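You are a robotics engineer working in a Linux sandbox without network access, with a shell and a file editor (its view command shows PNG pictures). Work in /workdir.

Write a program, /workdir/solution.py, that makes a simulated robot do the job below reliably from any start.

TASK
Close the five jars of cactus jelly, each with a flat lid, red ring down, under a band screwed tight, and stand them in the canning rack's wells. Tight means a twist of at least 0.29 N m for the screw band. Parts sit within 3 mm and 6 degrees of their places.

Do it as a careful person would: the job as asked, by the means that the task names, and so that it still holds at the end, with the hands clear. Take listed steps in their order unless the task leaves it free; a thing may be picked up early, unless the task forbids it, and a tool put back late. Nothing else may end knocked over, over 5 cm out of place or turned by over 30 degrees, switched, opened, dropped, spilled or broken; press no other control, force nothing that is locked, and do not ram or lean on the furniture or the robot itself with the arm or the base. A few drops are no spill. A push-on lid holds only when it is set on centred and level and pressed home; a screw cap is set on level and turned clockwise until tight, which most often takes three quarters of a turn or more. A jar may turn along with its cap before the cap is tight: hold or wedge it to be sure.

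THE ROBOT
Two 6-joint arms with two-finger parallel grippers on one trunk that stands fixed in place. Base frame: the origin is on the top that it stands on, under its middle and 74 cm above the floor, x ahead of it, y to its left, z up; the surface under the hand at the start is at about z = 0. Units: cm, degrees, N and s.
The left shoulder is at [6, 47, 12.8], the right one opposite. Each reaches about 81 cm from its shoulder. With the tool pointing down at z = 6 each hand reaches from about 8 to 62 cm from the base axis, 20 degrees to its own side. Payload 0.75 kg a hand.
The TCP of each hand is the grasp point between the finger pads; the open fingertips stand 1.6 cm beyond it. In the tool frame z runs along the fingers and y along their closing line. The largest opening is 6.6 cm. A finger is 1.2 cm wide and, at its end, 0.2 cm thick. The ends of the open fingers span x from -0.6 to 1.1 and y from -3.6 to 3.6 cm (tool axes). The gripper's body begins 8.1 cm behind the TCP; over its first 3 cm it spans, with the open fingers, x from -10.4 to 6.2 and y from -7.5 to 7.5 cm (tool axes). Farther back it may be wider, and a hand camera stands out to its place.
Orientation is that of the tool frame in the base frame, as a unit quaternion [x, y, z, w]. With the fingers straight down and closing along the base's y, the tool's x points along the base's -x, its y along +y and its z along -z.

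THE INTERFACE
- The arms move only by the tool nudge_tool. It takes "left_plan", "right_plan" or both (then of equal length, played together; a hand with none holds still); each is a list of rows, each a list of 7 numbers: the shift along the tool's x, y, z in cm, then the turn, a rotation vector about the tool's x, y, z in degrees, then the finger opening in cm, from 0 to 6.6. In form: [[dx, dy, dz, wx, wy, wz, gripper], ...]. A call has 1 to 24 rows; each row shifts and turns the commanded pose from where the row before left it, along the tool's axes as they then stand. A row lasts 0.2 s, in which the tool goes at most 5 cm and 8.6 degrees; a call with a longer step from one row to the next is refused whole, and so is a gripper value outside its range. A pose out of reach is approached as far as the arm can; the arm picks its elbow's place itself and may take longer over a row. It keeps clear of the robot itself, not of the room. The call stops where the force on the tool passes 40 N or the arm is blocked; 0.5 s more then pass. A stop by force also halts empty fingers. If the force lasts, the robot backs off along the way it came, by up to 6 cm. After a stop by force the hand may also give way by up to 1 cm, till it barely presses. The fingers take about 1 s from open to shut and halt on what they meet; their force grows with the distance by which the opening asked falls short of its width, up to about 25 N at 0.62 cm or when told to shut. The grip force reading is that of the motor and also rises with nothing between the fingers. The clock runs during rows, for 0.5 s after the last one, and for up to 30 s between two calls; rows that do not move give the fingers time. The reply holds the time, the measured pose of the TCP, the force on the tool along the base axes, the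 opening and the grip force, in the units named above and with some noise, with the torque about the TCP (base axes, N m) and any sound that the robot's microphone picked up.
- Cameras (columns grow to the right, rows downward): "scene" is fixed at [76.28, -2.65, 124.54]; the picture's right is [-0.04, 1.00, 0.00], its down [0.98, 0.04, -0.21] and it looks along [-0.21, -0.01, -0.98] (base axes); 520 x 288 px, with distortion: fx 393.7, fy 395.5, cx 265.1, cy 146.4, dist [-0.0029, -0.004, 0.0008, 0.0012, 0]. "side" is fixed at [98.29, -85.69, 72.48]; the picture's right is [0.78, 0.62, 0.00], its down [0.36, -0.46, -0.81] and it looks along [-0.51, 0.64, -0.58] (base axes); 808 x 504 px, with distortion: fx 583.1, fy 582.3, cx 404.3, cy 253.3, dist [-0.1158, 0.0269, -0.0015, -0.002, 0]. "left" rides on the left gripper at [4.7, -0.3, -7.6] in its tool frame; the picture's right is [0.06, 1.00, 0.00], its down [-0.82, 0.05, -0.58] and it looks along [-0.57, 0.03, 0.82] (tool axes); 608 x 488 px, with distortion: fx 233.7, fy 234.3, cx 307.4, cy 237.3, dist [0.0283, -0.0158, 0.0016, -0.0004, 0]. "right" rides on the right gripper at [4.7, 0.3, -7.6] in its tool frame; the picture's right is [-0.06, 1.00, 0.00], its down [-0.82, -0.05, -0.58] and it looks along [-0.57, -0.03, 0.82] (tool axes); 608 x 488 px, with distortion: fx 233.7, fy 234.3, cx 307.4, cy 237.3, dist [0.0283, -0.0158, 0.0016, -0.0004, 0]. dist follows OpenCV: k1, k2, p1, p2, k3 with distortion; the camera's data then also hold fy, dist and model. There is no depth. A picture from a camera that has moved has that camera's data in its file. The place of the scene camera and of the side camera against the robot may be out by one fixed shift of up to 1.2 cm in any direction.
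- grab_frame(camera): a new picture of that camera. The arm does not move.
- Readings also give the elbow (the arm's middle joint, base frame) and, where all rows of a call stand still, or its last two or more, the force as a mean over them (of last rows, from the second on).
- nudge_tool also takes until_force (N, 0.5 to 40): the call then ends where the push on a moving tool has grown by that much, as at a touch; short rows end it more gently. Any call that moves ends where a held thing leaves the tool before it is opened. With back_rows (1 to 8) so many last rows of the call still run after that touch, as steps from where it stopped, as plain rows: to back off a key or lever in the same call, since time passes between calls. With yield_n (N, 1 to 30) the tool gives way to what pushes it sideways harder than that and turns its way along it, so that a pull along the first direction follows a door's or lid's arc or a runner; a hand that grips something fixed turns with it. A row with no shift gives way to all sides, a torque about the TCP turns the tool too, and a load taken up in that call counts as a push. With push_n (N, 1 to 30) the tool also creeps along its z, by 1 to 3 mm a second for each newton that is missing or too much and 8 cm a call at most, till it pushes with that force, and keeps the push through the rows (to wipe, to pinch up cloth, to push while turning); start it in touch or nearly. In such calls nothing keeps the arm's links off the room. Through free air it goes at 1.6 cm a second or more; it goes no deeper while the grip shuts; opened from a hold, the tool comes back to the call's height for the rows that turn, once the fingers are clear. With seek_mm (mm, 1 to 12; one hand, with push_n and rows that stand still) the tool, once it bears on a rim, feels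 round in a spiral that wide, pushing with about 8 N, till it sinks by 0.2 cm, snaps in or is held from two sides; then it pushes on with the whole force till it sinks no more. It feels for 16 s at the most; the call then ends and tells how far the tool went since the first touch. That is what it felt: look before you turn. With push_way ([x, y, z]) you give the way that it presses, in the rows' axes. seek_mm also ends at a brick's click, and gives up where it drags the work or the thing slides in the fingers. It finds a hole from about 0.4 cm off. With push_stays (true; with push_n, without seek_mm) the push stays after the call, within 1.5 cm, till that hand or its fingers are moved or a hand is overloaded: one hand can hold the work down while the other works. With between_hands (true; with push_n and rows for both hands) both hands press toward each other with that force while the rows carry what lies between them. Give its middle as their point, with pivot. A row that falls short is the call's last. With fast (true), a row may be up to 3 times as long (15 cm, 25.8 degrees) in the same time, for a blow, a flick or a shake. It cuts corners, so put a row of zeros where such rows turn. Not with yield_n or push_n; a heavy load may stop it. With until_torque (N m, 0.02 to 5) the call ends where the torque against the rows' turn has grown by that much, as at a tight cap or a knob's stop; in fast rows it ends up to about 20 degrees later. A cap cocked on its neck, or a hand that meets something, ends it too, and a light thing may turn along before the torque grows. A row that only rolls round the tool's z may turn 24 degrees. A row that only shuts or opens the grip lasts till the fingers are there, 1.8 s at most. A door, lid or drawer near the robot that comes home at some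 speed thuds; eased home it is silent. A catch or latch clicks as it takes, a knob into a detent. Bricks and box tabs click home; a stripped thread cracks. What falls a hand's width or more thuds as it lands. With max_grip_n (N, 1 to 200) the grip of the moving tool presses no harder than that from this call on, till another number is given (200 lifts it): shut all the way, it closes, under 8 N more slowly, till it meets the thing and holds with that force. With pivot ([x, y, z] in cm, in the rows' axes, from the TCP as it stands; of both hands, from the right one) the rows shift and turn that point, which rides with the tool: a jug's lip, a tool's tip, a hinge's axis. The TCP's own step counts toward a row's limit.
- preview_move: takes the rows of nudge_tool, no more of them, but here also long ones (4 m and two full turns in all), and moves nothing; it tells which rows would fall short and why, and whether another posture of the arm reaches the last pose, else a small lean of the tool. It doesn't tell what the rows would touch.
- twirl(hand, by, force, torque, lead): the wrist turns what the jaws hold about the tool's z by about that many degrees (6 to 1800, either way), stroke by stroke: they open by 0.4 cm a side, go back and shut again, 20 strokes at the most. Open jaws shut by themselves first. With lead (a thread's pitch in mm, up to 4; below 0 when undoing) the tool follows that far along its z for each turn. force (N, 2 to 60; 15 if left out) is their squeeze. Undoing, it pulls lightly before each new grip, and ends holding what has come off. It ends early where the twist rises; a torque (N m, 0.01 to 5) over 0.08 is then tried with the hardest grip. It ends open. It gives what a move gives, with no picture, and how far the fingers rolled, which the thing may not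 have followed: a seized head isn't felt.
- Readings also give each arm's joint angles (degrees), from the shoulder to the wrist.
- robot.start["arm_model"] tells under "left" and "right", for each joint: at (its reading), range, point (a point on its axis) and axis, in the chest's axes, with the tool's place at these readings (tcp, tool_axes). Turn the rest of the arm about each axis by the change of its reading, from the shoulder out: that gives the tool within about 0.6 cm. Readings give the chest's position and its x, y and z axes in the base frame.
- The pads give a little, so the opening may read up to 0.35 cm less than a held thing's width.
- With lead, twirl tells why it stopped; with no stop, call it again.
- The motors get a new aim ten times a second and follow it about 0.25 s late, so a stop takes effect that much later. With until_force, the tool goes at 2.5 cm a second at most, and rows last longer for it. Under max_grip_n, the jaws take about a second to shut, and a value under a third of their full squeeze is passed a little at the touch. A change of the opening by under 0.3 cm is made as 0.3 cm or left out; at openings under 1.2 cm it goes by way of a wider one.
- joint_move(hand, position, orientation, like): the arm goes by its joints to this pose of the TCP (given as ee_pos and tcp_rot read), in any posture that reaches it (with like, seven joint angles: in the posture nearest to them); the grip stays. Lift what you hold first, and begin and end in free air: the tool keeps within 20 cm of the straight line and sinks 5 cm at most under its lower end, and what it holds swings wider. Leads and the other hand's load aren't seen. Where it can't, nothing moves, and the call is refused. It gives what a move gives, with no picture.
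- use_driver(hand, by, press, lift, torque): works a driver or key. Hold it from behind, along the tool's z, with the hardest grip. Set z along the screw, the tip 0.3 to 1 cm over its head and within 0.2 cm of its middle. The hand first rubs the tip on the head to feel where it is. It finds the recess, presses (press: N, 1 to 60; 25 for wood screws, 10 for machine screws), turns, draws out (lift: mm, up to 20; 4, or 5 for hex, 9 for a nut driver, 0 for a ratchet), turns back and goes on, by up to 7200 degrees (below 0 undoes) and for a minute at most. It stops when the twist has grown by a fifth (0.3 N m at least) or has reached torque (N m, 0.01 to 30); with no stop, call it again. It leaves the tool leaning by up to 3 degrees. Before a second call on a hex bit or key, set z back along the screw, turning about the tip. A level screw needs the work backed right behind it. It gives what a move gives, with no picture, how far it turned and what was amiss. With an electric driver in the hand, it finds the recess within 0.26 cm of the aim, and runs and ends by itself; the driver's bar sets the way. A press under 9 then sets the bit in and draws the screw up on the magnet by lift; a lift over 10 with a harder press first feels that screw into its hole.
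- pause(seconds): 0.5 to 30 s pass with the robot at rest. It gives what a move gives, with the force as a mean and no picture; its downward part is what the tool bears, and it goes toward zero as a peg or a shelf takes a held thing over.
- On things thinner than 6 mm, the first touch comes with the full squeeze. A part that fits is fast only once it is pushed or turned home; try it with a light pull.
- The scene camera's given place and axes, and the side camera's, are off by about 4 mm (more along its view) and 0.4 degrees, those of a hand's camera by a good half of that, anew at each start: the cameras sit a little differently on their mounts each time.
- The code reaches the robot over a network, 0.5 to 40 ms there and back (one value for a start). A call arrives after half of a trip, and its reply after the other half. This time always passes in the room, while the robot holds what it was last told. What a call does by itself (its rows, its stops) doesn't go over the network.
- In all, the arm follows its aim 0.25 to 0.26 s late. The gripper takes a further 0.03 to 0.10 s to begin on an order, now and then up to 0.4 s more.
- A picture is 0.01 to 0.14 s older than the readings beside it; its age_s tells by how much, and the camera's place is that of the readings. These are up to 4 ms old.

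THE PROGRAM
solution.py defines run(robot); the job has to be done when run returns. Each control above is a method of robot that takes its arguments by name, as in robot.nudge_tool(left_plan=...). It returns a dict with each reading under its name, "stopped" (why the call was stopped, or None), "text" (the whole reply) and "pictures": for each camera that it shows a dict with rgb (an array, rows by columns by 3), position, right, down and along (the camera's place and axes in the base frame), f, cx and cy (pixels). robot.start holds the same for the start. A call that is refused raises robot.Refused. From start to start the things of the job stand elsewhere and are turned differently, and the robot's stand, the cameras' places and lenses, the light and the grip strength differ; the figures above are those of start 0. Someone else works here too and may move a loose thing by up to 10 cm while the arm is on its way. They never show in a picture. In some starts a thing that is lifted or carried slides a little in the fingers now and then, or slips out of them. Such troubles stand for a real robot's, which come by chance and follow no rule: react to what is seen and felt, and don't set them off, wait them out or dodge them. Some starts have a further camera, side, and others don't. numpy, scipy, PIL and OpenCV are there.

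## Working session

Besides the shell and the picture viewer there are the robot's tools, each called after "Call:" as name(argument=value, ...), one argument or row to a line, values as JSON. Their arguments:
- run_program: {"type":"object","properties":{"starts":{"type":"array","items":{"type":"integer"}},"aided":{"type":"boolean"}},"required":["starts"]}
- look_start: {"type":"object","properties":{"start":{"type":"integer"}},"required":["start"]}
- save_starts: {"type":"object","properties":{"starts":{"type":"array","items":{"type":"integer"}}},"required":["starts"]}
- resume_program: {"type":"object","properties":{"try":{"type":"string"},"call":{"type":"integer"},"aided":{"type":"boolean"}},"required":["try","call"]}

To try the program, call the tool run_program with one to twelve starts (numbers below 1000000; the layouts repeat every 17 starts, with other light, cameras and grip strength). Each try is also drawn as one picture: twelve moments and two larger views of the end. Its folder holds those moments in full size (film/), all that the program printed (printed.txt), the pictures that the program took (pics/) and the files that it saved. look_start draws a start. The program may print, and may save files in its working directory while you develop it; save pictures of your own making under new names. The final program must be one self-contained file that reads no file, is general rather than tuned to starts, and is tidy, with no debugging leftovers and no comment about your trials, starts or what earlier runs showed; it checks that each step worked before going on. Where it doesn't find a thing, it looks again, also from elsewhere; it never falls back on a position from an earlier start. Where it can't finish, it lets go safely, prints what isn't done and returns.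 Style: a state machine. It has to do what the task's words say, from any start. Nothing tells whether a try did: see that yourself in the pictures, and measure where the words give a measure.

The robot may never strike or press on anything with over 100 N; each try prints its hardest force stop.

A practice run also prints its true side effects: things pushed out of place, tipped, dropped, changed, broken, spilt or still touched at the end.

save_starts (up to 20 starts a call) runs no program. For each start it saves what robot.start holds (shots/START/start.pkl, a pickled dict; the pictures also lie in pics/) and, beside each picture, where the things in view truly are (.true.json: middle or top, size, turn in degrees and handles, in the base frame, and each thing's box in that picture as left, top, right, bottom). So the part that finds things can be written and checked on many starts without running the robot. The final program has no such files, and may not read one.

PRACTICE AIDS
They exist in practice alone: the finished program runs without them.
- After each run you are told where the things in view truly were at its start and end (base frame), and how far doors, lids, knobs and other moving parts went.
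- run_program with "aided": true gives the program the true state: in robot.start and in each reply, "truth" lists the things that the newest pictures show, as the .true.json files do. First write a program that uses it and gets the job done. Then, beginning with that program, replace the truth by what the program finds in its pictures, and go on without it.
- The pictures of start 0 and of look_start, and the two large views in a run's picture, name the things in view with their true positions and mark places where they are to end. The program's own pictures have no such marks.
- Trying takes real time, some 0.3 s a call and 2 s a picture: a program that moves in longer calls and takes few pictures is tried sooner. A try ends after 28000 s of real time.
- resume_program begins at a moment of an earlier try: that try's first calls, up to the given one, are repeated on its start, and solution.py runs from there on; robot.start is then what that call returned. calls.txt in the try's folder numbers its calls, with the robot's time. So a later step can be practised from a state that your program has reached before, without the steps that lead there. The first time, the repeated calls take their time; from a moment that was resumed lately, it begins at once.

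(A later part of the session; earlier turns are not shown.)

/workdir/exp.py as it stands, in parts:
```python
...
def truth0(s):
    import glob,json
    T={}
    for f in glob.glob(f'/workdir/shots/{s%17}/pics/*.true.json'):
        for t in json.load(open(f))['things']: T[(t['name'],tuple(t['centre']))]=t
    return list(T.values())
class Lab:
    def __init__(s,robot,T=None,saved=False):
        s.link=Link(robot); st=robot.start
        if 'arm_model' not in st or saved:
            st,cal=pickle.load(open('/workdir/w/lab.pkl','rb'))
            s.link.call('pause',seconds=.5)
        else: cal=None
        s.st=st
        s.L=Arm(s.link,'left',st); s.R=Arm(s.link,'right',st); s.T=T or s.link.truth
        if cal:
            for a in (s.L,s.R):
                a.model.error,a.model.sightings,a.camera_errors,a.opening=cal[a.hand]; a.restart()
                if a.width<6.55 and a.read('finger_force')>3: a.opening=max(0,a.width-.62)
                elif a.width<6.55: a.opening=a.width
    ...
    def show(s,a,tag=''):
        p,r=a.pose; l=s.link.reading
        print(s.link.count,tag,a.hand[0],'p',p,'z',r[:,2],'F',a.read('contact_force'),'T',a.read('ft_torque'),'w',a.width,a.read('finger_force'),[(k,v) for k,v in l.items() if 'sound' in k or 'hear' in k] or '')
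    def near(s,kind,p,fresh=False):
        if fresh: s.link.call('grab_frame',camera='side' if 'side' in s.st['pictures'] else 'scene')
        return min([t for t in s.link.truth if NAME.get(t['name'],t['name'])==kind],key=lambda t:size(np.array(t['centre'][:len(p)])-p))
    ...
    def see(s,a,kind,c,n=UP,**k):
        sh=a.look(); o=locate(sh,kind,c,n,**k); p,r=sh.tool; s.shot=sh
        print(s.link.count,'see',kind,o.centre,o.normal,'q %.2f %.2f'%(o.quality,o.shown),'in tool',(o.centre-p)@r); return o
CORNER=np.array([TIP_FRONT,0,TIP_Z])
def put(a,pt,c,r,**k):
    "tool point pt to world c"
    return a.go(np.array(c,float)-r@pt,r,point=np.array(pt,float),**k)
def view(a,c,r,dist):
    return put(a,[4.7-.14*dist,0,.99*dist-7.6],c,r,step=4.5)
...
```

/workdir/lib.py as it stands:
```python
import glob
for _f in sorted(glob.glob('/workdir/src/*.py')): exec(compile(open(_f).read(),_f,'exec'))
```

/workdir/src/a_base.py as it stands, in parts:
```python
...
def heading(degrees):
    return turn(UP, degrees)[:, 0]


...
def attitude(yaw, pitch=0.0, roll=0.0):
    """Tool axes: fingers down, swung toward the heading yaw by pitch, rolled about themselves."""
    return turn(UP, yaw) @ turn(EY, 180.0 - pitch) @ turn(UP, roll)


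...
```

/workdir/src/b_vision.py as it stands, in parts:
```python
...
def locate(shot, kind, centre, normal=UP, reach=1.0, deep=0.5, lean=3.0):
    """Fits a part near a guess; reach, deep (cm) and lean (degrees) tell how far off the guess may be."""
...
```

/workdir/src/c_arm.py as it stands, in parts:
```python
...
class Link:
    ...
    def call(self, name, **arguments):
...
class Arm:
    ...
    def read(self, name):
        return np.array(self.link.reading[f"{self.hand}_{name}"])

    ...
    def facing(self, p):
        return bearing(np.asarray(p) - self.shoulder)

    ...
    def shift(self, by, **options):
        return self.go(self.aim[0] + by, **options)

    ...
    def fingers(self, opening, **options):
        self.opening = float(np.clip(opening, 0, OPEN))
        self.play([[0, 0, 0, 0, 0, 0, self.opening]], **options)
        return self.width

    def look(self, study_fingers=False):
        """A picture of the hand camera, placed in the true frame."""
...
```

Call:
run_program(
  starts=[17,34,51,68,85],
)

```text
start 17: the program ran to its end; ended at 27 s after 21 calls; force stops 0; side effects: none; picture: runs/015_start17/film.png
truly, at the start (base frame, cm): canning rack middle [45.5, -4.0, 1.9], turned 92.0 degrees; jelly jar middle [60.8, -47.2, 5.8], turned -63.0 degrees; flat lid middle [59.2, 17.0, 2.4], turned 89.0 degrees; jelly jar middle [55.9, -27.6, 5.8], turned 163.0 degrees; flat lid middle [59.3, 27.4, 2.4], turned 89.0 degrees; jelly jar middle [45.8, -31.3, 5.8], turned 0.0 degrees; flat lid middle [59.4, 37.8, 2.4], turned 89.0 degrees; jelly jar middle [32.1, -56.2, 3.4], turned 2.0 degrees; flat lid middle [59.5, 48.2, 2.4], turned 89.0 degrees; jelly jar middle [35.0, -34.8, 5.8], turned -8.0 degrees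; flat lid middle [48.2, 22.3, 2.4], turned 89.0 degrees; screw band middle [37.2, 17.2, 1.8], turned 89.0 degrees; screw band middle [35.6, 28.2, 1.8], turned -80.0 degrees; screw band middle [37.4, 38.0, 1.8], turned 89.0 degrees; screw band middle [32.9, 51.1, 1.5], turned 91.0 degrees; screw band middle [48.5, 44.2, 1.8], turned 45.0 degrees
truly, at the end (base frame, cm): canning rack middle [45.5, -4.0, 1.9], turned 92.0 degrees; jelly jar middle [60.8, -47.2, 5.8], turned -63.0 degrees; flat lid middle [59.2, 17.0, 2.4], turned 89.0 degrees; jelly jar middle [55.9, -27.6, 5.8], turned 163.0 degrees; flat lid middle [59.3, 27.4, 2.4], turned 89.0 degrees; jelly jar middle [45.9, -31.3, 5.8], turned 0.0 degrees; flat lid middle [59.4, 37.8, 2.4], turned 89.0 degrees; jelly jar middle [32.1, -56.2, 3.4], turned 2.0 degrees; flat lid middle [59.5, 48.2, 2.4], turned 89.0 degrees; jelly jar middle [37.4, -34.6, 6.1], turned -23.0 degrees; flat lid middle [48.2, 22.3, 2.4], turned 89.0 degrees; screw band middle [37.2, 17.2, 1.8], turned 89.0 degrees; screw band middle [35.6, 28.2, 1.8], turned -80.0 degrees; screw band middle [37.4, 38.0, 1.8], turned 89.0 degrees; screw band middle [32.9, 51.1, 1.5], turned 91.0 degrees; screw band middle [48.5, 44.2, 1.8], turned 45.0 degrees
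right 11 [ 0.    0.03 -0.09 -2.6  -0.58  2.81  0.    0.    0.07  0.03  0.15  0.05 -0.17 -0.05  0.05] [0.06 0.03 0.17 0.21 0.12]
  ! 21 stopped in row 3 (right hand): the held thing left the tool; the commanded pose is now the measured one {}
[6.61, 6.46, 24.8, 0.0]

start 34: the program ran to its end; ended at 43 s after 33 calls; force stops 0; side effects: none; picture: runs/015_start34/film.png
truly, at the start (base frame, cm): canning rack middle [45.5, -4.0, 1.9], turned 92.0 degrees; jelly jar middle [60.8, -47.2, 5.8], turned -63.0 degrees; flat lid middle [59.2, 17.0, 2.4], turned 89.0 degrees; jelly jar middle [55.9, -27.6, 5.8], turned 163.0 degrees; flat lid middle [59.3, 27.4, 2.4], turned 89.0 degrees; jelly jar middle [45.8, -31.3, 5.8], turned 0.0 degrees; flat lid middle [59.4, 37.8, 2.4], turned 89.0 degrees; jelly jar middle [32.1, -56.2, 3.4], turned 2.0 degrees; flat lid middle [59.5, 48.2, 2.4], turned 89.0 degrees; jelly jar middle [35.0, -34.8, 5.8], turned -8.0 degrees; flat lid middle [48.2, 22.3, 2.4], turned 89.0 degrees; screw band middle [37.2, 17.2, 1.8], turned 89.0 degrees; screw band middle [35.6, 28.2, 1.8], turned -80.0 degrees; screw band middle [37.4, 38.0, 1.8], turned 89.0 degrees; screw band middle [32.9, 51.1, 1.5], turned 91.0 degrees; screw band middle [48.5, 44.2, 1.8], turned 45.0 degrees
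truly, at the end (base frame, cm): canning rack middle [45.5, -4.0, 1.9], turned 92.0 degrees; jelly jar middle [60.8, -47.2, 5.8], turned -63.0 degrees; flat lid middle [59.2, 17.0, 2.4], turned 89.0 degrees; jelly jar middle [55.9, -27.6, 5.8], turned 163.0 degrees; flat lid middle [59.3, 27.4, 2.4], turned 89.0 degrees; jelly jar middle [45.8, -31.3, 5.8], turned 0.0 degrees; flat lid middle [59.4, 37.8, 2.4], turned 89.0 degrees; jelly jar middle [32.1, -56.2, 3.4], turned 2.0 degrees; flat lid middle [59.5, 48.2, 2.4], turned 89.0 degrees; jelly jar middle [32.3, -35.7, 5.8], turned -12.0 degrees; flat lid middle [48.2, 22.3, 2.4], turned 89.0 degrees; screw band middle [37.2, 17.2, 1.8], turned 89.0 degrees; screw band middle [35.6, 28.2, 1.8], turned -80.0 degrees; screw band middle [37.4, 38.0, 1.8], turned 89.0 degrees; screw band middle [32.9, 51.1, 1.5], turned 91.0 degrees; screw band middle [48.5, 44.2, 1.8], turned 45.0 degrees
right 11 [-0.   -0.05 -0.09 -2.43 -0.59  2.93  0.    0.    0.06  0.03  0.06  0.04 -0.1  -0.09  0.05] [0.09 0.07 0.17 0.12 0.11]
[6.6, 6.54, 26.8, 6.54, 6.54, 6.54, 6.54, 6.54, 6.55, 6.55, 6.6, 6.6]
lost

start 51: the program ran to its end; ended at 42 s after 33 calls; force stops 0; side effects: none; picture: runs/015_start51/film.png
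truly, at the start (base frame, cm): canning rack middle [45.5, -4.0, 1.9], turned 92.0 degrees; jelly jar middle [60.8, -47.2, 5.8], turned -63.0 degrees; flat lid middle [59.2, 17.0, 2.4], turned 89.0 degrees; jelly jar middle [55.9, -27.6, 5.8], turned 163.0 degrees; flat lid middle [59.3, 27.4, 2.4], turned 89.0 degrees; jelly jar middle [45.8, -31.3, 5.8], turned 0.0 degrees; flat lid middle [59.4, 37.8, 2.4], turned 89.0 degrees; jelly jar middle [32.1, -56.2, 3.4], turned 2.0 degrees; flat lid middle [59.5, 48.2, 2.4], turned 89.0 degrees; jelly jar middle [35.0, -34.8, 5.8], turned -8.0 degrees; flat lid middle [48.2, 22.3, 2.4], turned 89.0 degrees; screw band middle [37.2, 17.2, 1.8], turned 89.0 degrees; screw band middle [35.6, 28.2, 1.8], turned -80.0 degrees; screw band middle [37.4, 38.0, 1.8], turned 89.0 degrees; screw band middle [32.9, 51.1, 1.5], turned 91.0 degrees; screw band middle [48.5, 44.2, 1.8], turned 45.0 degrees
truly, at the end (base frame, cm): canning rack middle [45.5, -4.0, 1.9], turned 92.0 degrees; jelly jar middle [60.8, -47.2, 5.8], turned -63.0 degrees; flat lid middle [59.2, 17.0, 2.4], turned 89.0 degrees; jelly jar middle [55.9, -27.6, 5.8], turned 163.0 degrees; flat lid middle [59.3, 27.4, 2.4], turned 89.0 degrees; jelly jar middle [45.8, -31.3, 5.8], turned 0.0 degrees; flat lid middle [59.4, 37.8, 2.4], turned 89.0 degrees; jelly jar middle [32.1, -56.2, 3.4], turned 2.0 degrees; flat lid middle [59.5, 48.2, 2.4], turned 89.0 degrees; jelly jar middle [35.4, -25.0, 5.8], turned -3.0 degrees; flat lid middle [48.2, 22.3, 2.4], turned 89.0 degrees; screw band middle [37.2, 17.2, 1.8], turned 89.0 degrees; screw band middle [35.6, 28.2, 1.8], turned -80.0 degrees; screw band middle [37.4, 38.0, 1.8], turned 89.0 degrees; screw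 band middle [32.9, 51.1, 1.5], turned 91.0 degrees; screw band middle [48.5, 44.2, 1.8], turned 45.0 degrees
right 12 [ 0.   -0.11 -0.18 -2.72 -0.33  2.99  0.   -0.   -0.04 -0.13  0.05  0.1  -0.02 -0.09  0.05] [0.07 0.07 0.1  0.17 0.06]
[6.6, 0.0, 19.2, 0.0, 0.0, 0.0, 0.0, 0.0, 0.0, 0.0, 6.6, 6.6]
lost

start 68: the program ran to its end; ended at 40 s after 29 calls; force stops 0; side effects: none; picture: runs/015_start68/film.png
truly, at the start (base frame, cm): canning rack middle [45.5, -4.0, 1.9], turned 92.0 degrees; jelly jar middle [60.8, -47.2, 5.8], turned -63.0 degrees; flat lid middle [59.2, 17.0, 2.4], turned 89.0 degrees; jelly jar middle [55.9, -27.6, 5.8], turned 163.0 degrees; flat lid middle [59.3, 27.4, 2.4], turned 89.0 degrees; jelly jar middle [45.8, -31.3, 5.8], turned 0.0 degrees; flat lid middle [59.4, 37.8, 2.4], turned 89.0 degrees; jelly jar middle [32.1, -56.2, 3.4], turned 2.0 degrees; flat lid middle [59.5, 48.2, 2.4], turned 89.0 degrees; jelly jar middle [35.0, -34.8, 5.8], turned -8.0 degrees; flat lid middle [48.2, 22.3, 2.4], turned 89.0 degrees; screw band middle [37.2, 17.2, 1.8], turned 89.0 degrees; screw band middle [35.6, 28.2, 1.8], turned -80.0 degrees; screw band middle [37.4, 38.0, 1.8], turned 89.0 degrees; screw band middle [32.9, 51.1, 1.5], turned 91.0 degrees; screw band middle [48.5, 44.2, 1.8], turned 45.0 degrees
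truly, at the end (base frame, cm): canning rack middle [45.5, -4.0, 1.9], turned 92.0 degrees; jelly jar middle [60.8, -47.2, 5.8], turned -63.0 degrees; flat lid middle [59.2, 17.0, 2.4], turned 89.0 degrees; jelly jar middle [55.9, -27.6, 5.8], turned 163.0 degrees; flat lid middle [59.3, 27.4, 2.4], turned 89.0 degrees; jelly jar middle [45.8, -31.3, 5.8], turned 0.0 degrees; flat lid middle [59.4, 37.8, 2.4], turned 89.0 degrees; jelly jar middle [32.1, -56.2, 3.4], turned 2.0 degrees; flat lid middle [59.5, 48.2, 2.4], turned 89.0 degrees; jelly jar middle [37.1, -31.9, 4.4], turned -67.0 degrees; flat lid middle [48.2, 22.3, 2.4], turned 89.0 degrees; screw band middle [37.2, 17.2, 1.8], turned 89.0 degrees; screw band middle [35.6, 28.2, 1.8], turned -80.0 degrees; screw band middle [37.4, 38.0, 1.8], turned 89.0 degrees; screw band middle [32.9, 51.1, 1.5], turned 91.0 degrees; screw band middle [48.5, 44.2, 1.8], turned 45.0 degrees
right 11 [-0.    0.19 -0.18 -2.22 -0.67  3.37  0.    0.    0.01  0.05 -0.01  0.05 -0.04 -0.08  0.06] [0.15 0.15 0.15 0.17 0.06]
[6.6, 6.36, 31.6, 6.08, 6.08, 6.08, 6.08, 6.08, 6.08, 6.08, 6.6, 6.6]
lost

start 85: the program ran to its end; ended at 27 s after 21 calls; force stops 0; side effects: cj jar4 is still touched; picture: runs/015_start85/film.png
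truly, at the start (base frame, cm): canning rack middle [45.5, -4.0, 1.9], turned 92.0 degrees; jelly jar middle [60.8, -47.2, 5.8], turned -63.0 degrees; flat lid middle [59.2, 17.0, 2.4], turned 89.0 degrees; jelly jar middle [55.9, -27.6, 5.8], turned 163.0 degrees; flat lid middle [59.3, 27.4, 2.4], turned 89.0 degrees; jelly jar middle [45.8, -31.3, 5.8], turned 0.0 degrees; flat lid middle [59.4, 37.8, 2.4], turned 89.0 degrees; jelly jar middle [32.1, -56.2, 3.4], turned 2.0 degrees; flat lid middle [59.5, 48.2, 2.4], turned 89.0 degrees; jelly jar middle [35.0, -34.8, 5.8], turned -8.0 degrees; flat lid middle [48.2, 22.3, 2.4], turned 89.0 degrees; screw band middle [37.2, 17.2, 1.8], turned 89.0 degrees; screw band middle [35.6, 28.2, 1.8], turned -80.0 degrees; screw band middle [37.4, 38.0, 1.8], turned 89.0 degrees; screw band middle [32.9, 51.1, 1.5], turned 91.0 degrees; screw band middle [48.5, 44.2, 1.8], turned 45.0 degrees
truly, at the end (base frame, cm): canning rack middle [45.5, -4.0, 1.9], turned 92.0 degrees; jelly jar middle [60.8, -47.2, 5.8], turned -63.0 degrees; flat lid middle [59.2, 17.0, 2.4], turned 89.0 degrees; jelly jar middle [55.9, -27.6, 5.8], turned 163.0 degrees; flat lid middle [59.3, 27.4, 2.4], turned 89.0 degrees; jelly jar middle [45.8, -31.3, 5.8], turned 0.0 degrees; flat lid middle [59.4, 37.8, 2.4], turned 89.0 degrees; jelly jar middle [32.1, -56.2, 3.4], turned 2.0 degrees; flat lid middle [59.5, 48.2, 2.4], turned 89.0 degrees; jelly jar middle [36.6, -34.1, 6.6], turned 3.0 degrees; flat lid middle [48.2, 22.3, 2.4], turned 89.0 degrees; screw band middle [37.2, 17.2, 1.8], turned 89.0 degrees; screw band middle [35.6, 28.2, 1.8], turned -80.0 degrees; screw band middle [37.4, 38.0, 1.8], turned 89.0 degrees; screw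 band middle [32.9, 51.1, 1.5], turned 91.0 degrees; screw band middle [48.5, 44.2, 1.8], turned 45.0 degrees
right 12 [-0.   -0.2  -0.11 -2.12 -0.48  2.81 -0.    0.   -0.02  0.09 -0.07  0.   -0.15 -0.03  0.05] [0.15 0.16 0.42 0.2  0.13]
  ! 21 stopped in row 3 (right hand): the held thing left the tool; the commanded pose is now the measured one {}
[6.61, 6.38, 32.8, 0.0]
```

```bash
cd /workdir && cat > solution.py <<'EOF'
import sys; sys.path.insert(0,'/workdir')
from exp import *
def run(robot):
    b=Lab(robot,saved=True); a=b.R; a.go([30,-36,24],attitude(20)); c=np.array([35.25,-35.4,10.6]); pitch=45
    yaw=a.facing(c); r=attitude(yaw,pitch); f=heading(yaw)
    view(a,c,attitude(yaw,25),17); c=b.see(a,'jar',c,reach=2).centre; t0=np.array(b.near('jar',c[:2])['centre'])
    def rep(tag):
        t=b.near('jar',c[:2],True); d=np.array(t['centre'])-t0; p,R=a.pose; k=p+R@CORNER-c; F=a.read('contact_force')
        print(b.link.count,tag,'tip fwd %.2f lat %.2f h %.2f | jar fwd %.2f lat %.2f dz %.1f tilt %d | w %.2f %.1f F %.1f %.1f %.1f'%(k@f,k@r[:,1],k[2]+9.6,d@f,d@r[:,1],d[2],t['tilt'],a.width,a.read('finger_force'),F@f,F@r[:,1],F[2]))
    g=lambda fw,h:c+(h-9.6)*UP+fw*f
    put(a,CORNER,g(-3.8,12),r); put(a,CORNER,g(-2,7.5),r,exact=.08); put(a,CORNER,g(-.75,7.5),r,step=.4); rep('touch')
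    for fw,h in ((-.5,6.7),(-.25,5.9),(0,5.1)):
        put(a,CORNER,g(fw,h),r,step=.3); rep('in')
    a.fingers(0); rep('closed')
    put(a,CORNER,g(0,15),r,step=1); rep('up'); put(a,CORNER,g(0,5.1),r,step=1); rep('down'); a.fingers(6.6); rep('open')
    for fw,h in ((-.4,4.2),(-.8,3.3),(-1.5,3.0)):
        put(a,CORNER,g(fw,h),r,step=.3); rep('out')
EOF
```

```text
(no output)
```

Call:
run_program(
  starts=[0],
  aided=true,
)

```text
start 0: the program ran to its end; ended at 35 s after 33 calls; force stops 2, the hardest at 40 N; side effects: cj jar4 is still touched; picture: runs/016_start0/film.png
truly, at the start (base frame, cm): canning rack middle [45.5, -4.0, 1.9], turned 92.0 degrees; jelly jar middle [60.8, -47.2, 5.8], turned -63.0 degrees; flat lid middle [59.2, 17.0, 2.4], turned 89.0 degrees; jelly jar middle [55.9, -27.6, 5.8], turned 163.0 degrees; flat lid middle [59.3, 27.4, 2.4], turned 89.0 degrees; jelly jar middle [45.8, -31.3, 5.8], turned 0.0 degrees; flat lid middle [59.4, 37.8, 2.4], turned 89.0 degrees; jelly jar middle [32.1, -56.2, 3.4], turned 2.0 degrees; flat lid middle [59.5, 48.2, 2.4], turned 89.0 degrees; jelly jar middle [35.0, -34.8, 5.8], turned -8.0 degrees; flat lid middle [48.2, 22.3, 2.4], turned 89.0 degrees; screw band middle [37.2, 17.2, 1.8], turned 89.0 degrees; screw band middle [35.6, 28.2, 1.8], turned -80.0 degrees; screw band middle [37.4, 38.0, 1.8], turned 89.0 degrees; screw band middle [32.9, 51.1, 1.5], turned 91.0 degrees; screw band middle [48.4, 44.2, 1.8], turned 45.0 degrees
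truly, at the end (base frame, cm): canning rack middle [45.5, -4.0, 1.9], turned 92.0 degrees; jelly jar middle [60.8, -47.2, 5.8], turned -63.0 degrees; flat lid middle [59.2, 17.0, 2.4], turned 89.0 degrees; jelly jar middle [56.0, -27.6, 5.8], turned 163.0 degrees; flat lid middle [59.3, 27.4, 2.4], turned 89.0 degrees; jelly jar middle [45.8, -31.3, 5.8], turned 0.0 degrees; flat lid middle [59.4, 37.8, 2.4], turned 89.0 degrees; jelly jar middle [32.1, -56.2, 3.4], turned 2.0 degrees; flat lid middle [59.5, 48.2, 2.4], turned 89.0 degrees; jelly jar middle [36.1, -34.2, 6.6], turned -14.0 degrees; flat lid middle [48.2, 22.3, 2.4], turned 89.0 degrees; screw band middle [37.2, 17.2, 1.8], turned 89.0 degrees; screw band middle [35.6, 28.2, 1.8], turned -80.0 degrees; screw band middle [37.4, 38.0, 1.8], turned 89.0 degrees; screw band middle [32.9, 51.1, 1.5], turned 91.0 degrees; screw band middle [48.4, 44.2, 1.8], turned 45.0 degrees
4 see jar [ 35.25 -35.47  10.54] [-0.02 -0.01  1.  ] q 0.88 1.00 in tool [ 2.07 -0.28  9.33]
13 touch tip fwd -0.79 lat 0.05 h 7.30 | jar fwd 0.04 lat 0.09 dz 0.0 tilt 1 | w 6.60 0.0 F -8.0 1.0 1.8
15 in tip fwd -0.18 lat 0.11 h 7.37 | jar fwd 0.45 lat 0.04 dz 0.2 tilt 5 | w 6.60 0.5 F -8.4 -0.2 13.9
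17 in tip fwd 0.53 lat 0.12 h 7.29 | jar fwd 0.89 lat 0.08 dz 0.4 tilt 10 | w 6.60 0.4 F -12.6 -2.0 23.5
  ! 18 stopped in row 9 (right hand): the force on the tool passed its limit at 40 N (the readings are from after the stop); the commanded pose is now the measured one {}
19 in tip fwd 1.12 lat 0.12 h 6.95 | jar fwd 1.30 lat 0.02 dz 0.6 tilt 14 | w 6.60 0.2 F 1.4 -0.0 -0.4
21 closed tip fwd 1.15 lat 0.25 h 6.99 | jar fwd 1.30 lat 0.02 dz 0.6 tilt 14 | w 6.60 25.1 F 1.6 1.8 0.8
23 up tip fwd -0.52 lat 0.11 h 14.26 | jar fwd -0.43 lat 0.28 dz 8.0 tilt 17 | w 6.60 25.2 F 0.8 2.1 -9.8
25 down tip fwd 1.55 lat 0.31 h 7.02 | jar fwd 1.34 lat 0.12 dz 0.8 tilt 29 | w 6.60 24.6 F -0.9 2.0 17.7
27 open tip fwd 1.58 lat 0.30 h 7.00 | jar fwd 1.34 lat 0.12 dz 0.8 tilt 29 | w 6.60 0.3 F -0.4 1.7 17.9
29 out tip fwd 1.50 lat 0.32 h 6.97 | jar fwd 1.34 lat 0.12 dz 0.8 tilt 29 | w 6.63 0.2 F -1.9 1.9 39.0
  ! 30 stopped in row 6 (right hand): the force on the tool passed its limit at 40 N (the readings are from after the stop); the commanded pose is now the measured one {}
31 out tip fwd 1.51 lat 0.05 h 6.99 | jar fwd 1.30 lat 0.02 dz 0.8 tilt 29 | w 6.63 0.2 F 1.2 -0.6 2.1
33 out tip fwd 1.41 lat 0.16 h 6.96 | jar fwd 1.24 lat 0.15 dz 0.8 tilt 28 | w 6.63 0.7 F -1.8 -0.9 39.4
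```

```bash
cd /workdir && python - <<'EOF'
s=open('solution.py').read()
s=s.replace("g(-2,7.5)","g(-2,6.3)").replace("g(-.75,7.5)","g(-.8,6.3)").replace("((-.5,6.7),(-.25,5.9),(0,5.1))","((-.75,5.8),(-.65,5.2),(-.5,4.6),(-.3,4.0))").replace("g(0,15)","g(-.3,12)").replace("g(0,5.1)","g(-.3,4.2)").replace("((-.4,4.2),(-.8,3.3),(-1.5,3.0))","((-.6,3.6),(-1.,3.),(-1.6,2.8))")
s=s.replace("put(a,CORNER,g(fw,h),r,step=.3); rep('in')","put(a,CORNER,g(fw,h),r,step=.3,learn=False); rep('in')")
open('solution.py','w').write(s)
EOF
```

```text
(no output)
```

Call:
run_program(
  starts=[0],
  aided=true,
)

```text
start 0: the program ran to its end; ended at 32 s after 35 calls; force stops 0; side effects: none; picture: runs/017_start0/film.png
truly, at the start (base frame, cm): canning rack middle [45.5, -4.0, 1.9], turned 92.0 degrees; jelly jar middle [60.8, -47.2, 5.8], turned -63.0 degrees; flat lid middle [59.2, 17.0, 2.4], turned 89.0 degrees; jelly jar middle [55.9, -27.6, 5.8], turned 163.0 degrees; flat lid middle [59.3, 27.4, 2.4], turned 89.0 degrees; jelly jar middle [45.8, -31.3, 5.8], turned 0.0 degrees; flat lid middle [59.4, 37.8, 2.4], turned 89.0 degrees; jelly jar middle [32.1, -56.2, 3.4], turned 2.0 degrees; flat lid middle [59.5, 48.2, 2.4], turned 89.0 degrees; jelly jar middle [35.0, -34.8, 5.8], turned -8.0 degrees; flat lid middle [48.2, 22.3, 2.4], turned 89.0 degrees; screw band middle [37.2, 17.2, 1.8], turned 89.0 degrees; screw band middle [35.6, 28.2, 1.8], turned -80.0 degrees; screw band middle [37.4, 38.0, 1.8], turned 89.0 degrees; screw band middle [32.9, 51.1, 1.5], turned 91.0 degrees; screw band middle [48.4, 44.2, 1.8], turned 45.0 degrees
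truly, at the end (base frame, cm): canning rack middle [45.5, -4.0, 1.9], turned 92.0 degrees; jelly jar middle [60.8, -47.2, 5.8], turned -63.0 degrees; flat lid middle [59.2, 17.0, 2.4], turned 89.0 degrees; jelly jar middle [56.0, -27.6, 5.8], turned 163.0 degrees; flat lid middle [59.3, 27.4, 2.4], turned 89.0 degrees; jelly jar middle [45.8, -31.3, 5.8], turned 0.0 degrees; flat lid middle [59.4, 37.8, 2.4], turned 89.0 degrees; jelly jar middle [32.1, -56.2, 3.4], turned 2.0 degrees; flat lid middle [59.5, 48.2, 2.4], turned 89.0 degrees; jelly jar middle [35.6, -34.3, 5.8], turned -14.0 degrees; flat lid middle [48.2, 22.3, 2.4], turned 89.0 degrees; screw band middle [37.2, 17.2, 1.8], turned 89.0 degrees; screw band middle [35.6, 28.2, 1.8], turned -80.0 degrees; screw band middle [37.4, 38.0, 1.8], turned 89.0 degrees; screw band middle [32.9, 51.1, 1.5], turned 91.0 degrees; screw band middle [48.4, 44.2, 1.8], turned 45.0 degrees
4 see jar [ 35.25 -35.45  10.56] [-0.02 -0.01  1.  ] q 0.89 1.00 in tool [ 1.97 -0.29  9.34]
13 touch tip fwd -0.82 lat 0.14 h 6.18 | jar fwd 0.26 lat 0.11 dz 0.0 tilt 0 | w 6.60 0.0 F -6.4 2.0 1.4
15 in tip fwd -0.80 lat 0.24 h 5.70 | jar fwd 0.26 lat 0.11 dz 0.0 tilt 0 | w 6.60 0.1 F -0.4 1.2 4.5
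17 in tip fwd -0.67 lat 0.31 h 5.29 | jar fwd 0.26 lat 0.11 dz 0.0 tilt 0 | w 6.60 0.0 F 0.1 0.5 4.3
19 in tip fwd -0.46 lat 0.17 h 4.66 | jar fwd 0.32 lat -0.02 dz 0.0 tilt 0 | w 6.60 0.5 F -4.4 0.5 8.2
21 in tip fwd -0.17 lat 0.13 h 4.41 | jar fwd 0.45 lat 0.04 dz 0.0 tilt 0 | w 6.60 0.3 F -8.6 0.9 15.6
23 closed tip fwd -0.14 lat 0.09 h 4.35 | jar fwd 0.54 lat 0.00 dz 0.0 tilt 0 | w 6.57 23.4 F -11.3 2.7 16.4
25 up tip fwd -0.85 lat -0.36 h 11.51 | jar fwd -0.20 lat -0.24 dz 7.1 tilt 1 | w 6.57 23.6 F 0.2 -0.4 -10.1
27 down tip fwd 0.05 lat 0.01 h 4.41 | jar fwd 0.74 lat 0.24 dz 0.0 tilt 0 | w 6.57 23.7 F -4.5 -2.2 8.2
29 open tip fwd 0.05 lat 0.32 h 4.38 | jar fwd 0.71 lat 0.15 dz 0.0 tilt 0 | w 6.60 0.0 F 0.2 1.1 2.5
31 out tip fwd 0.13 lat 0.35 h 4.32 | jar fwd 0.74 lat 0.24 dz 0.0 tilt 0 | w 6.60 0.4 F -2.4 0.8 9.8
33 out tip fwd 0.02 lat 0.32 h 4.16 | jar fwd 0.74 lat 0.24 dz 0.0 tilt 0 | w 6.60 0.3 F 6.6 1.1 12.7
35 out tip fwd -2.85 lat -0.04 h 1.57 | jar fwd 0.74 lat 0.24 dz 0.0 tilt 0 | w 6.60 0.1 F 0.2 -0.2 2.6
```

```bash
cd /workdir && cat > solution.py <<'EOF'
import sys; sys.path.insert(0,'/workdir')
from exp import *
def run(robot):
    b=Lab(robot,saved=True); a=b.R; a.go([30,-36,24],attitude(20)); c=np.array([35.25,-35.4,10.6])
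    for pitch,h,off in ((45,5,1.),(45,5,1.15),(45,5,1.3),(45,5,1.45),(30,4,1.2),(30,4,1.4),(65,6,1.15),(65,6,1.35)):
        yaw=a.facing(c); r=attitude(yaw,pitch); f=heading(yaw)
        view(a,c,attitude(yaw,25),17); o=locate(a.look(),'jar',c,reach=3); c=o.centre
        if o.quality<.5: break
        g=lambda fw,h:c+(h-9.6)*UP+fw*f
        put(a,CORNER,g(-3.8,11),r); put(a,CORNER,g(-2,h),r); put(a,CORNER,g(-off,h),r,step=.4,exact=.05)
        w=2*np.sqrt(3.4**2-off**2); W=[a.fingers(w-.75),a.read('finger_force')]; b.link.call('pause',seconds=2); W+=[a.width]
        put(a,CORNER,g(-off,h+1.6),r,step=.5); W+=[a.width,a.read('finger_force')]; b.link.call('pause',seconds=3); W+=[a.width]; t=b.near('jar',c[:2],True)
        print(pitch,h,off,'%.2f'%w,np.array(W),t['centre'],t['tilt'],t['yaw'])
        put(a,CORNER,g(-off,h),r,step=.5); a.fingers(6.6); a.shift(-2*f,step=1); a.shift(7*UP)
EOF
```

```text
(no output)
```

Call:
run_program(
  starts=[0],
  aided=true,
)

```text
start 0: the program ran to its end; ended at 120 s after 99 calls; force stops 0; side effects: none; picture: runs/018_start0/film.png
truly, at the start (base frame, cm): canning rack middle [45.5, -4.0, 1.9], turned 92.0 degrees; jelly jar middle [60.8, -47.2, 5.8], turned -63.0 degrees; flat lid middle [59.2, 17.0, 2.4], turned 89.0 degrees; jelly jar middle [55.9, -27.6, 5.8], turned 163.0 degrees; flat lid middle [59.3, 27.4, 2.4], turned 89.0 degrees; jelly jar middle [45.8, -31.3, 5.8], turned 0.0 degrees; flat lid middle [59.4, 37.8, 2.4], turned 89.0 degrees; jelly jar middle [32.1, -56.2, 3.4], turned 2.0 degrees; flat lid middle [59.5, 48.2, 2.4], turned 89.0 degrees; jelly jar middle [35.0, -34.8, 5.8], turned -8.0 degrees; flat lid middle [48.2, 22.3, 2.4], turned 89.0 degrees; screw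 band middle [37.2, 17.2, 1.8], turned 89.0 degrees; screw band middle [35.6, 28.2, 1.8], turned -80.0 degrees; screw band middle [37.4, 38.0, 1.8], turned 89.0 degrees; screw band middle [32.9, 51.1, 1.5], turned 91.0 degrees; screw band middle [48.4, 44.2, 1.8], turned 45.0 degrees
truly, at the end (base frame, cm): canning rack middle [45.5, -4.0, 1.9], turned 92.0 degrees; jelly jar middle [60.8, -47.2, 5.8], turned -63.0 degrees; flat lid middle [59.2, 17.0, 2.4], turned 89.0 degrees; jelly jar middle [56.0, -27.6, 5.8], turned 163.0 degrees; flat lid middle [59.3, 27.4, 2.4], turned 89.0 degrees; jelly jar middle [45.8, -31.3, 5.8], turned 0.0 degrees; flat lid middle [59.4, 37.8, 2.4], turned 89.0 degrees; jelly jar middle [32.1, -56.2, 3.4], turned 2.0 degrees; flat lid middle [59.5, 48.2, 2.4], turned 89.0 degrees; jelly jar middle [38.1, -35.3, 6.6], turned -12.0 degrees; flat lid middle [48.2, 22.3, 2.4], turned 89.0 degrees; screw band middle [37.2, 17.2, 1.8], turned 89.0 degrees; screw band middle [35.6, 28.2, 1.8], turned -80.0 degrees; screw band middle [37.4, 38.0, 1.8], turned 89.0 degrees; screw band middle [32.9, 51.1, 1.5], turned 91.0 degrees; screw band middle [48.4, 44.2, 1.8], turned 45.0 degrees
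  ! 15 stopped in row 5 (right hand): the held thing left the tool; the commanded pose is now the measured one {}
45 5 1.0 6.50 [ 6.36 23.7   6.36  5.73  0.    5.73] [35.7, -35.1, 6.4] 16 -7.0
  ! 34 stopped in row 4 (right hand): the held thing left the tool; the commanded pose is now the measured one {}
45 5 1.15 6.40 [ 5.91 10.5   5.88  5.52  0.6   5.52] [34.9, -35.6, 5.9] 2 -12.0
  ! 53 stopped in row 5 (right hand): the held thing left the tool; the commanded pose is now the measured one {}
45 5 1.3 6.28 [ 5.91 14.5   5.88  5.37  0.8   5.37] [36.0, -35.7, 5.9] 3 -15.0
  ! 72 stopped in row 4 (right hand): the held thing left the tool; the commanded pose is now the measured one {}
45 5 1.45 6.15 [ 5.76 14.3   5.76  5.55  0.5   5.55] [36.7, -35.8, 5.9] 1 -9.0
30 4 1.2 6.36 [ 6.36 24.7   6.36  6.33 24.1   6.3 ] [36.6, -35.7, 6.5] 18 -9.0
```

```bash
cd /workdir && ls && wc -l src/*.py *.py && cat lib.py && cat src/a_base.py
```

```text
__pycache__
an1.py
an2.py
an3.py
an4.py
an5.py
an6.py
ctl.py
dev.py
exp.py
kin.py
lib.py
mont.py
off.py
pics
plot.py
runs
shots
solution.py
src
start0
t1.py
t2.py
t3.py
t4.py
t5.py
t6.py
vis.py
w
   81 src/a_base.py
  298 src/b_vision.py
  270 src/c_arm.py
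   52 src/d_find.py
   13 an1.py
   37 an2.py
   30 an3.py
   41 an4.py
   35 an5.py
   41 an6.py
   81 ctl.py
   64 dev.py
   78 exp.py
   33 kin.py
    2 lib.py
   18 mont.py
   15 off.py
   11 plot.py
   14 solution.py
   11 t1.py
   11 t2.py
   16 t3.py
   42 t4.py
    6 t5.py
   12 t6.py
   69 vis.py
 1381 total
import glob
for _f in sorted(glob.glob('/workdir/src/*.py')): exec(compile(open(_f).read(),_f,'exec'))
import itertools

import cv2
import numpy as np
from scipy.optimize import least_squares
from scipy.spatial.transform import Rotation

RADIAN = np.pi / 180
UP = np.array([0.0, 0.0, 1.0])
EX, EY = np.array([1.0, 0.0, 0.0]), np.array([0.0, 1.0, 0.0])


# ---------------------------------------------------------------- geometry

def unit(v):
    return v / np.maximum(np.linalg.norm(v, axis=-1, keepdims=True), 1e-9)


def size(v):
    return float(np.linalg.norm(v))


def cross(a, b):
    return a[..., [1, 2, 0]] * b[..., [2, 0, 1]] - a[..., [2, 0, 1]] * b[..., [1, 2, 0]]


def turn(axis, degrees):
    x, y, z = axis
    skew = np.array([[0, -z, y], [z, 0, -x], [-y, x, 0]], float)
    a = np.radians(degrees)
    return np.eye(3) + np.sin(a) * skew + (1 - np.cos(a)) * skew @ skew


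def to_matrix(vector):
    return turn(unit(np.asarray(vector, float)), size(vector))


def to_vector(matrix):
    return Rotation.from_matrix(matrix).as_rotvec(degrees=True)


def angle_between(a, b):
    return float(np.degrees(np.arctan2(size(cross(a, b)), np.dot(a, b))))


def swing(a, b):
    """The shortest rotation that takes direction a to direction b."""
    return turn(unit(cross(a, b)), angle_between(a, b))


def heading(degrees):
    return turn(UP, degrees)[:, 0]


def bearing(v):
    return float(np.degrees(np.arctan2(v[1], v[0])))


def wrap(degrees):
    return (degrees + 180.0) % 360.0 - 180.0


def at_height(p, z):
    return np.array([p[0], p[1], z], float)


def apart(a, b):
    """Distance seen from above."""
    return size(np.asarray(a)[:2] - np.asarray(b)[:2])


def attitude(yaw, pitch=0.0, roll=0.0):
    """Tool axes: fingers down, swung toward the heading yaw by pitch, rolled about themselves."""
    return turn(UP, yaw) @ turn(EY, 180.0 - pitch) @ turn(UP, roll)


def spokes(normal, count):
    a = unit(cross(normal, EY if abs(normal[1]) < 0.9 else EX))
    t = np.linspace(0, 2 * np.pi, count, endpoint=False)[:, None]
    return np.cos(t) * a + np.sin(t) * cross(normal, a)
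```

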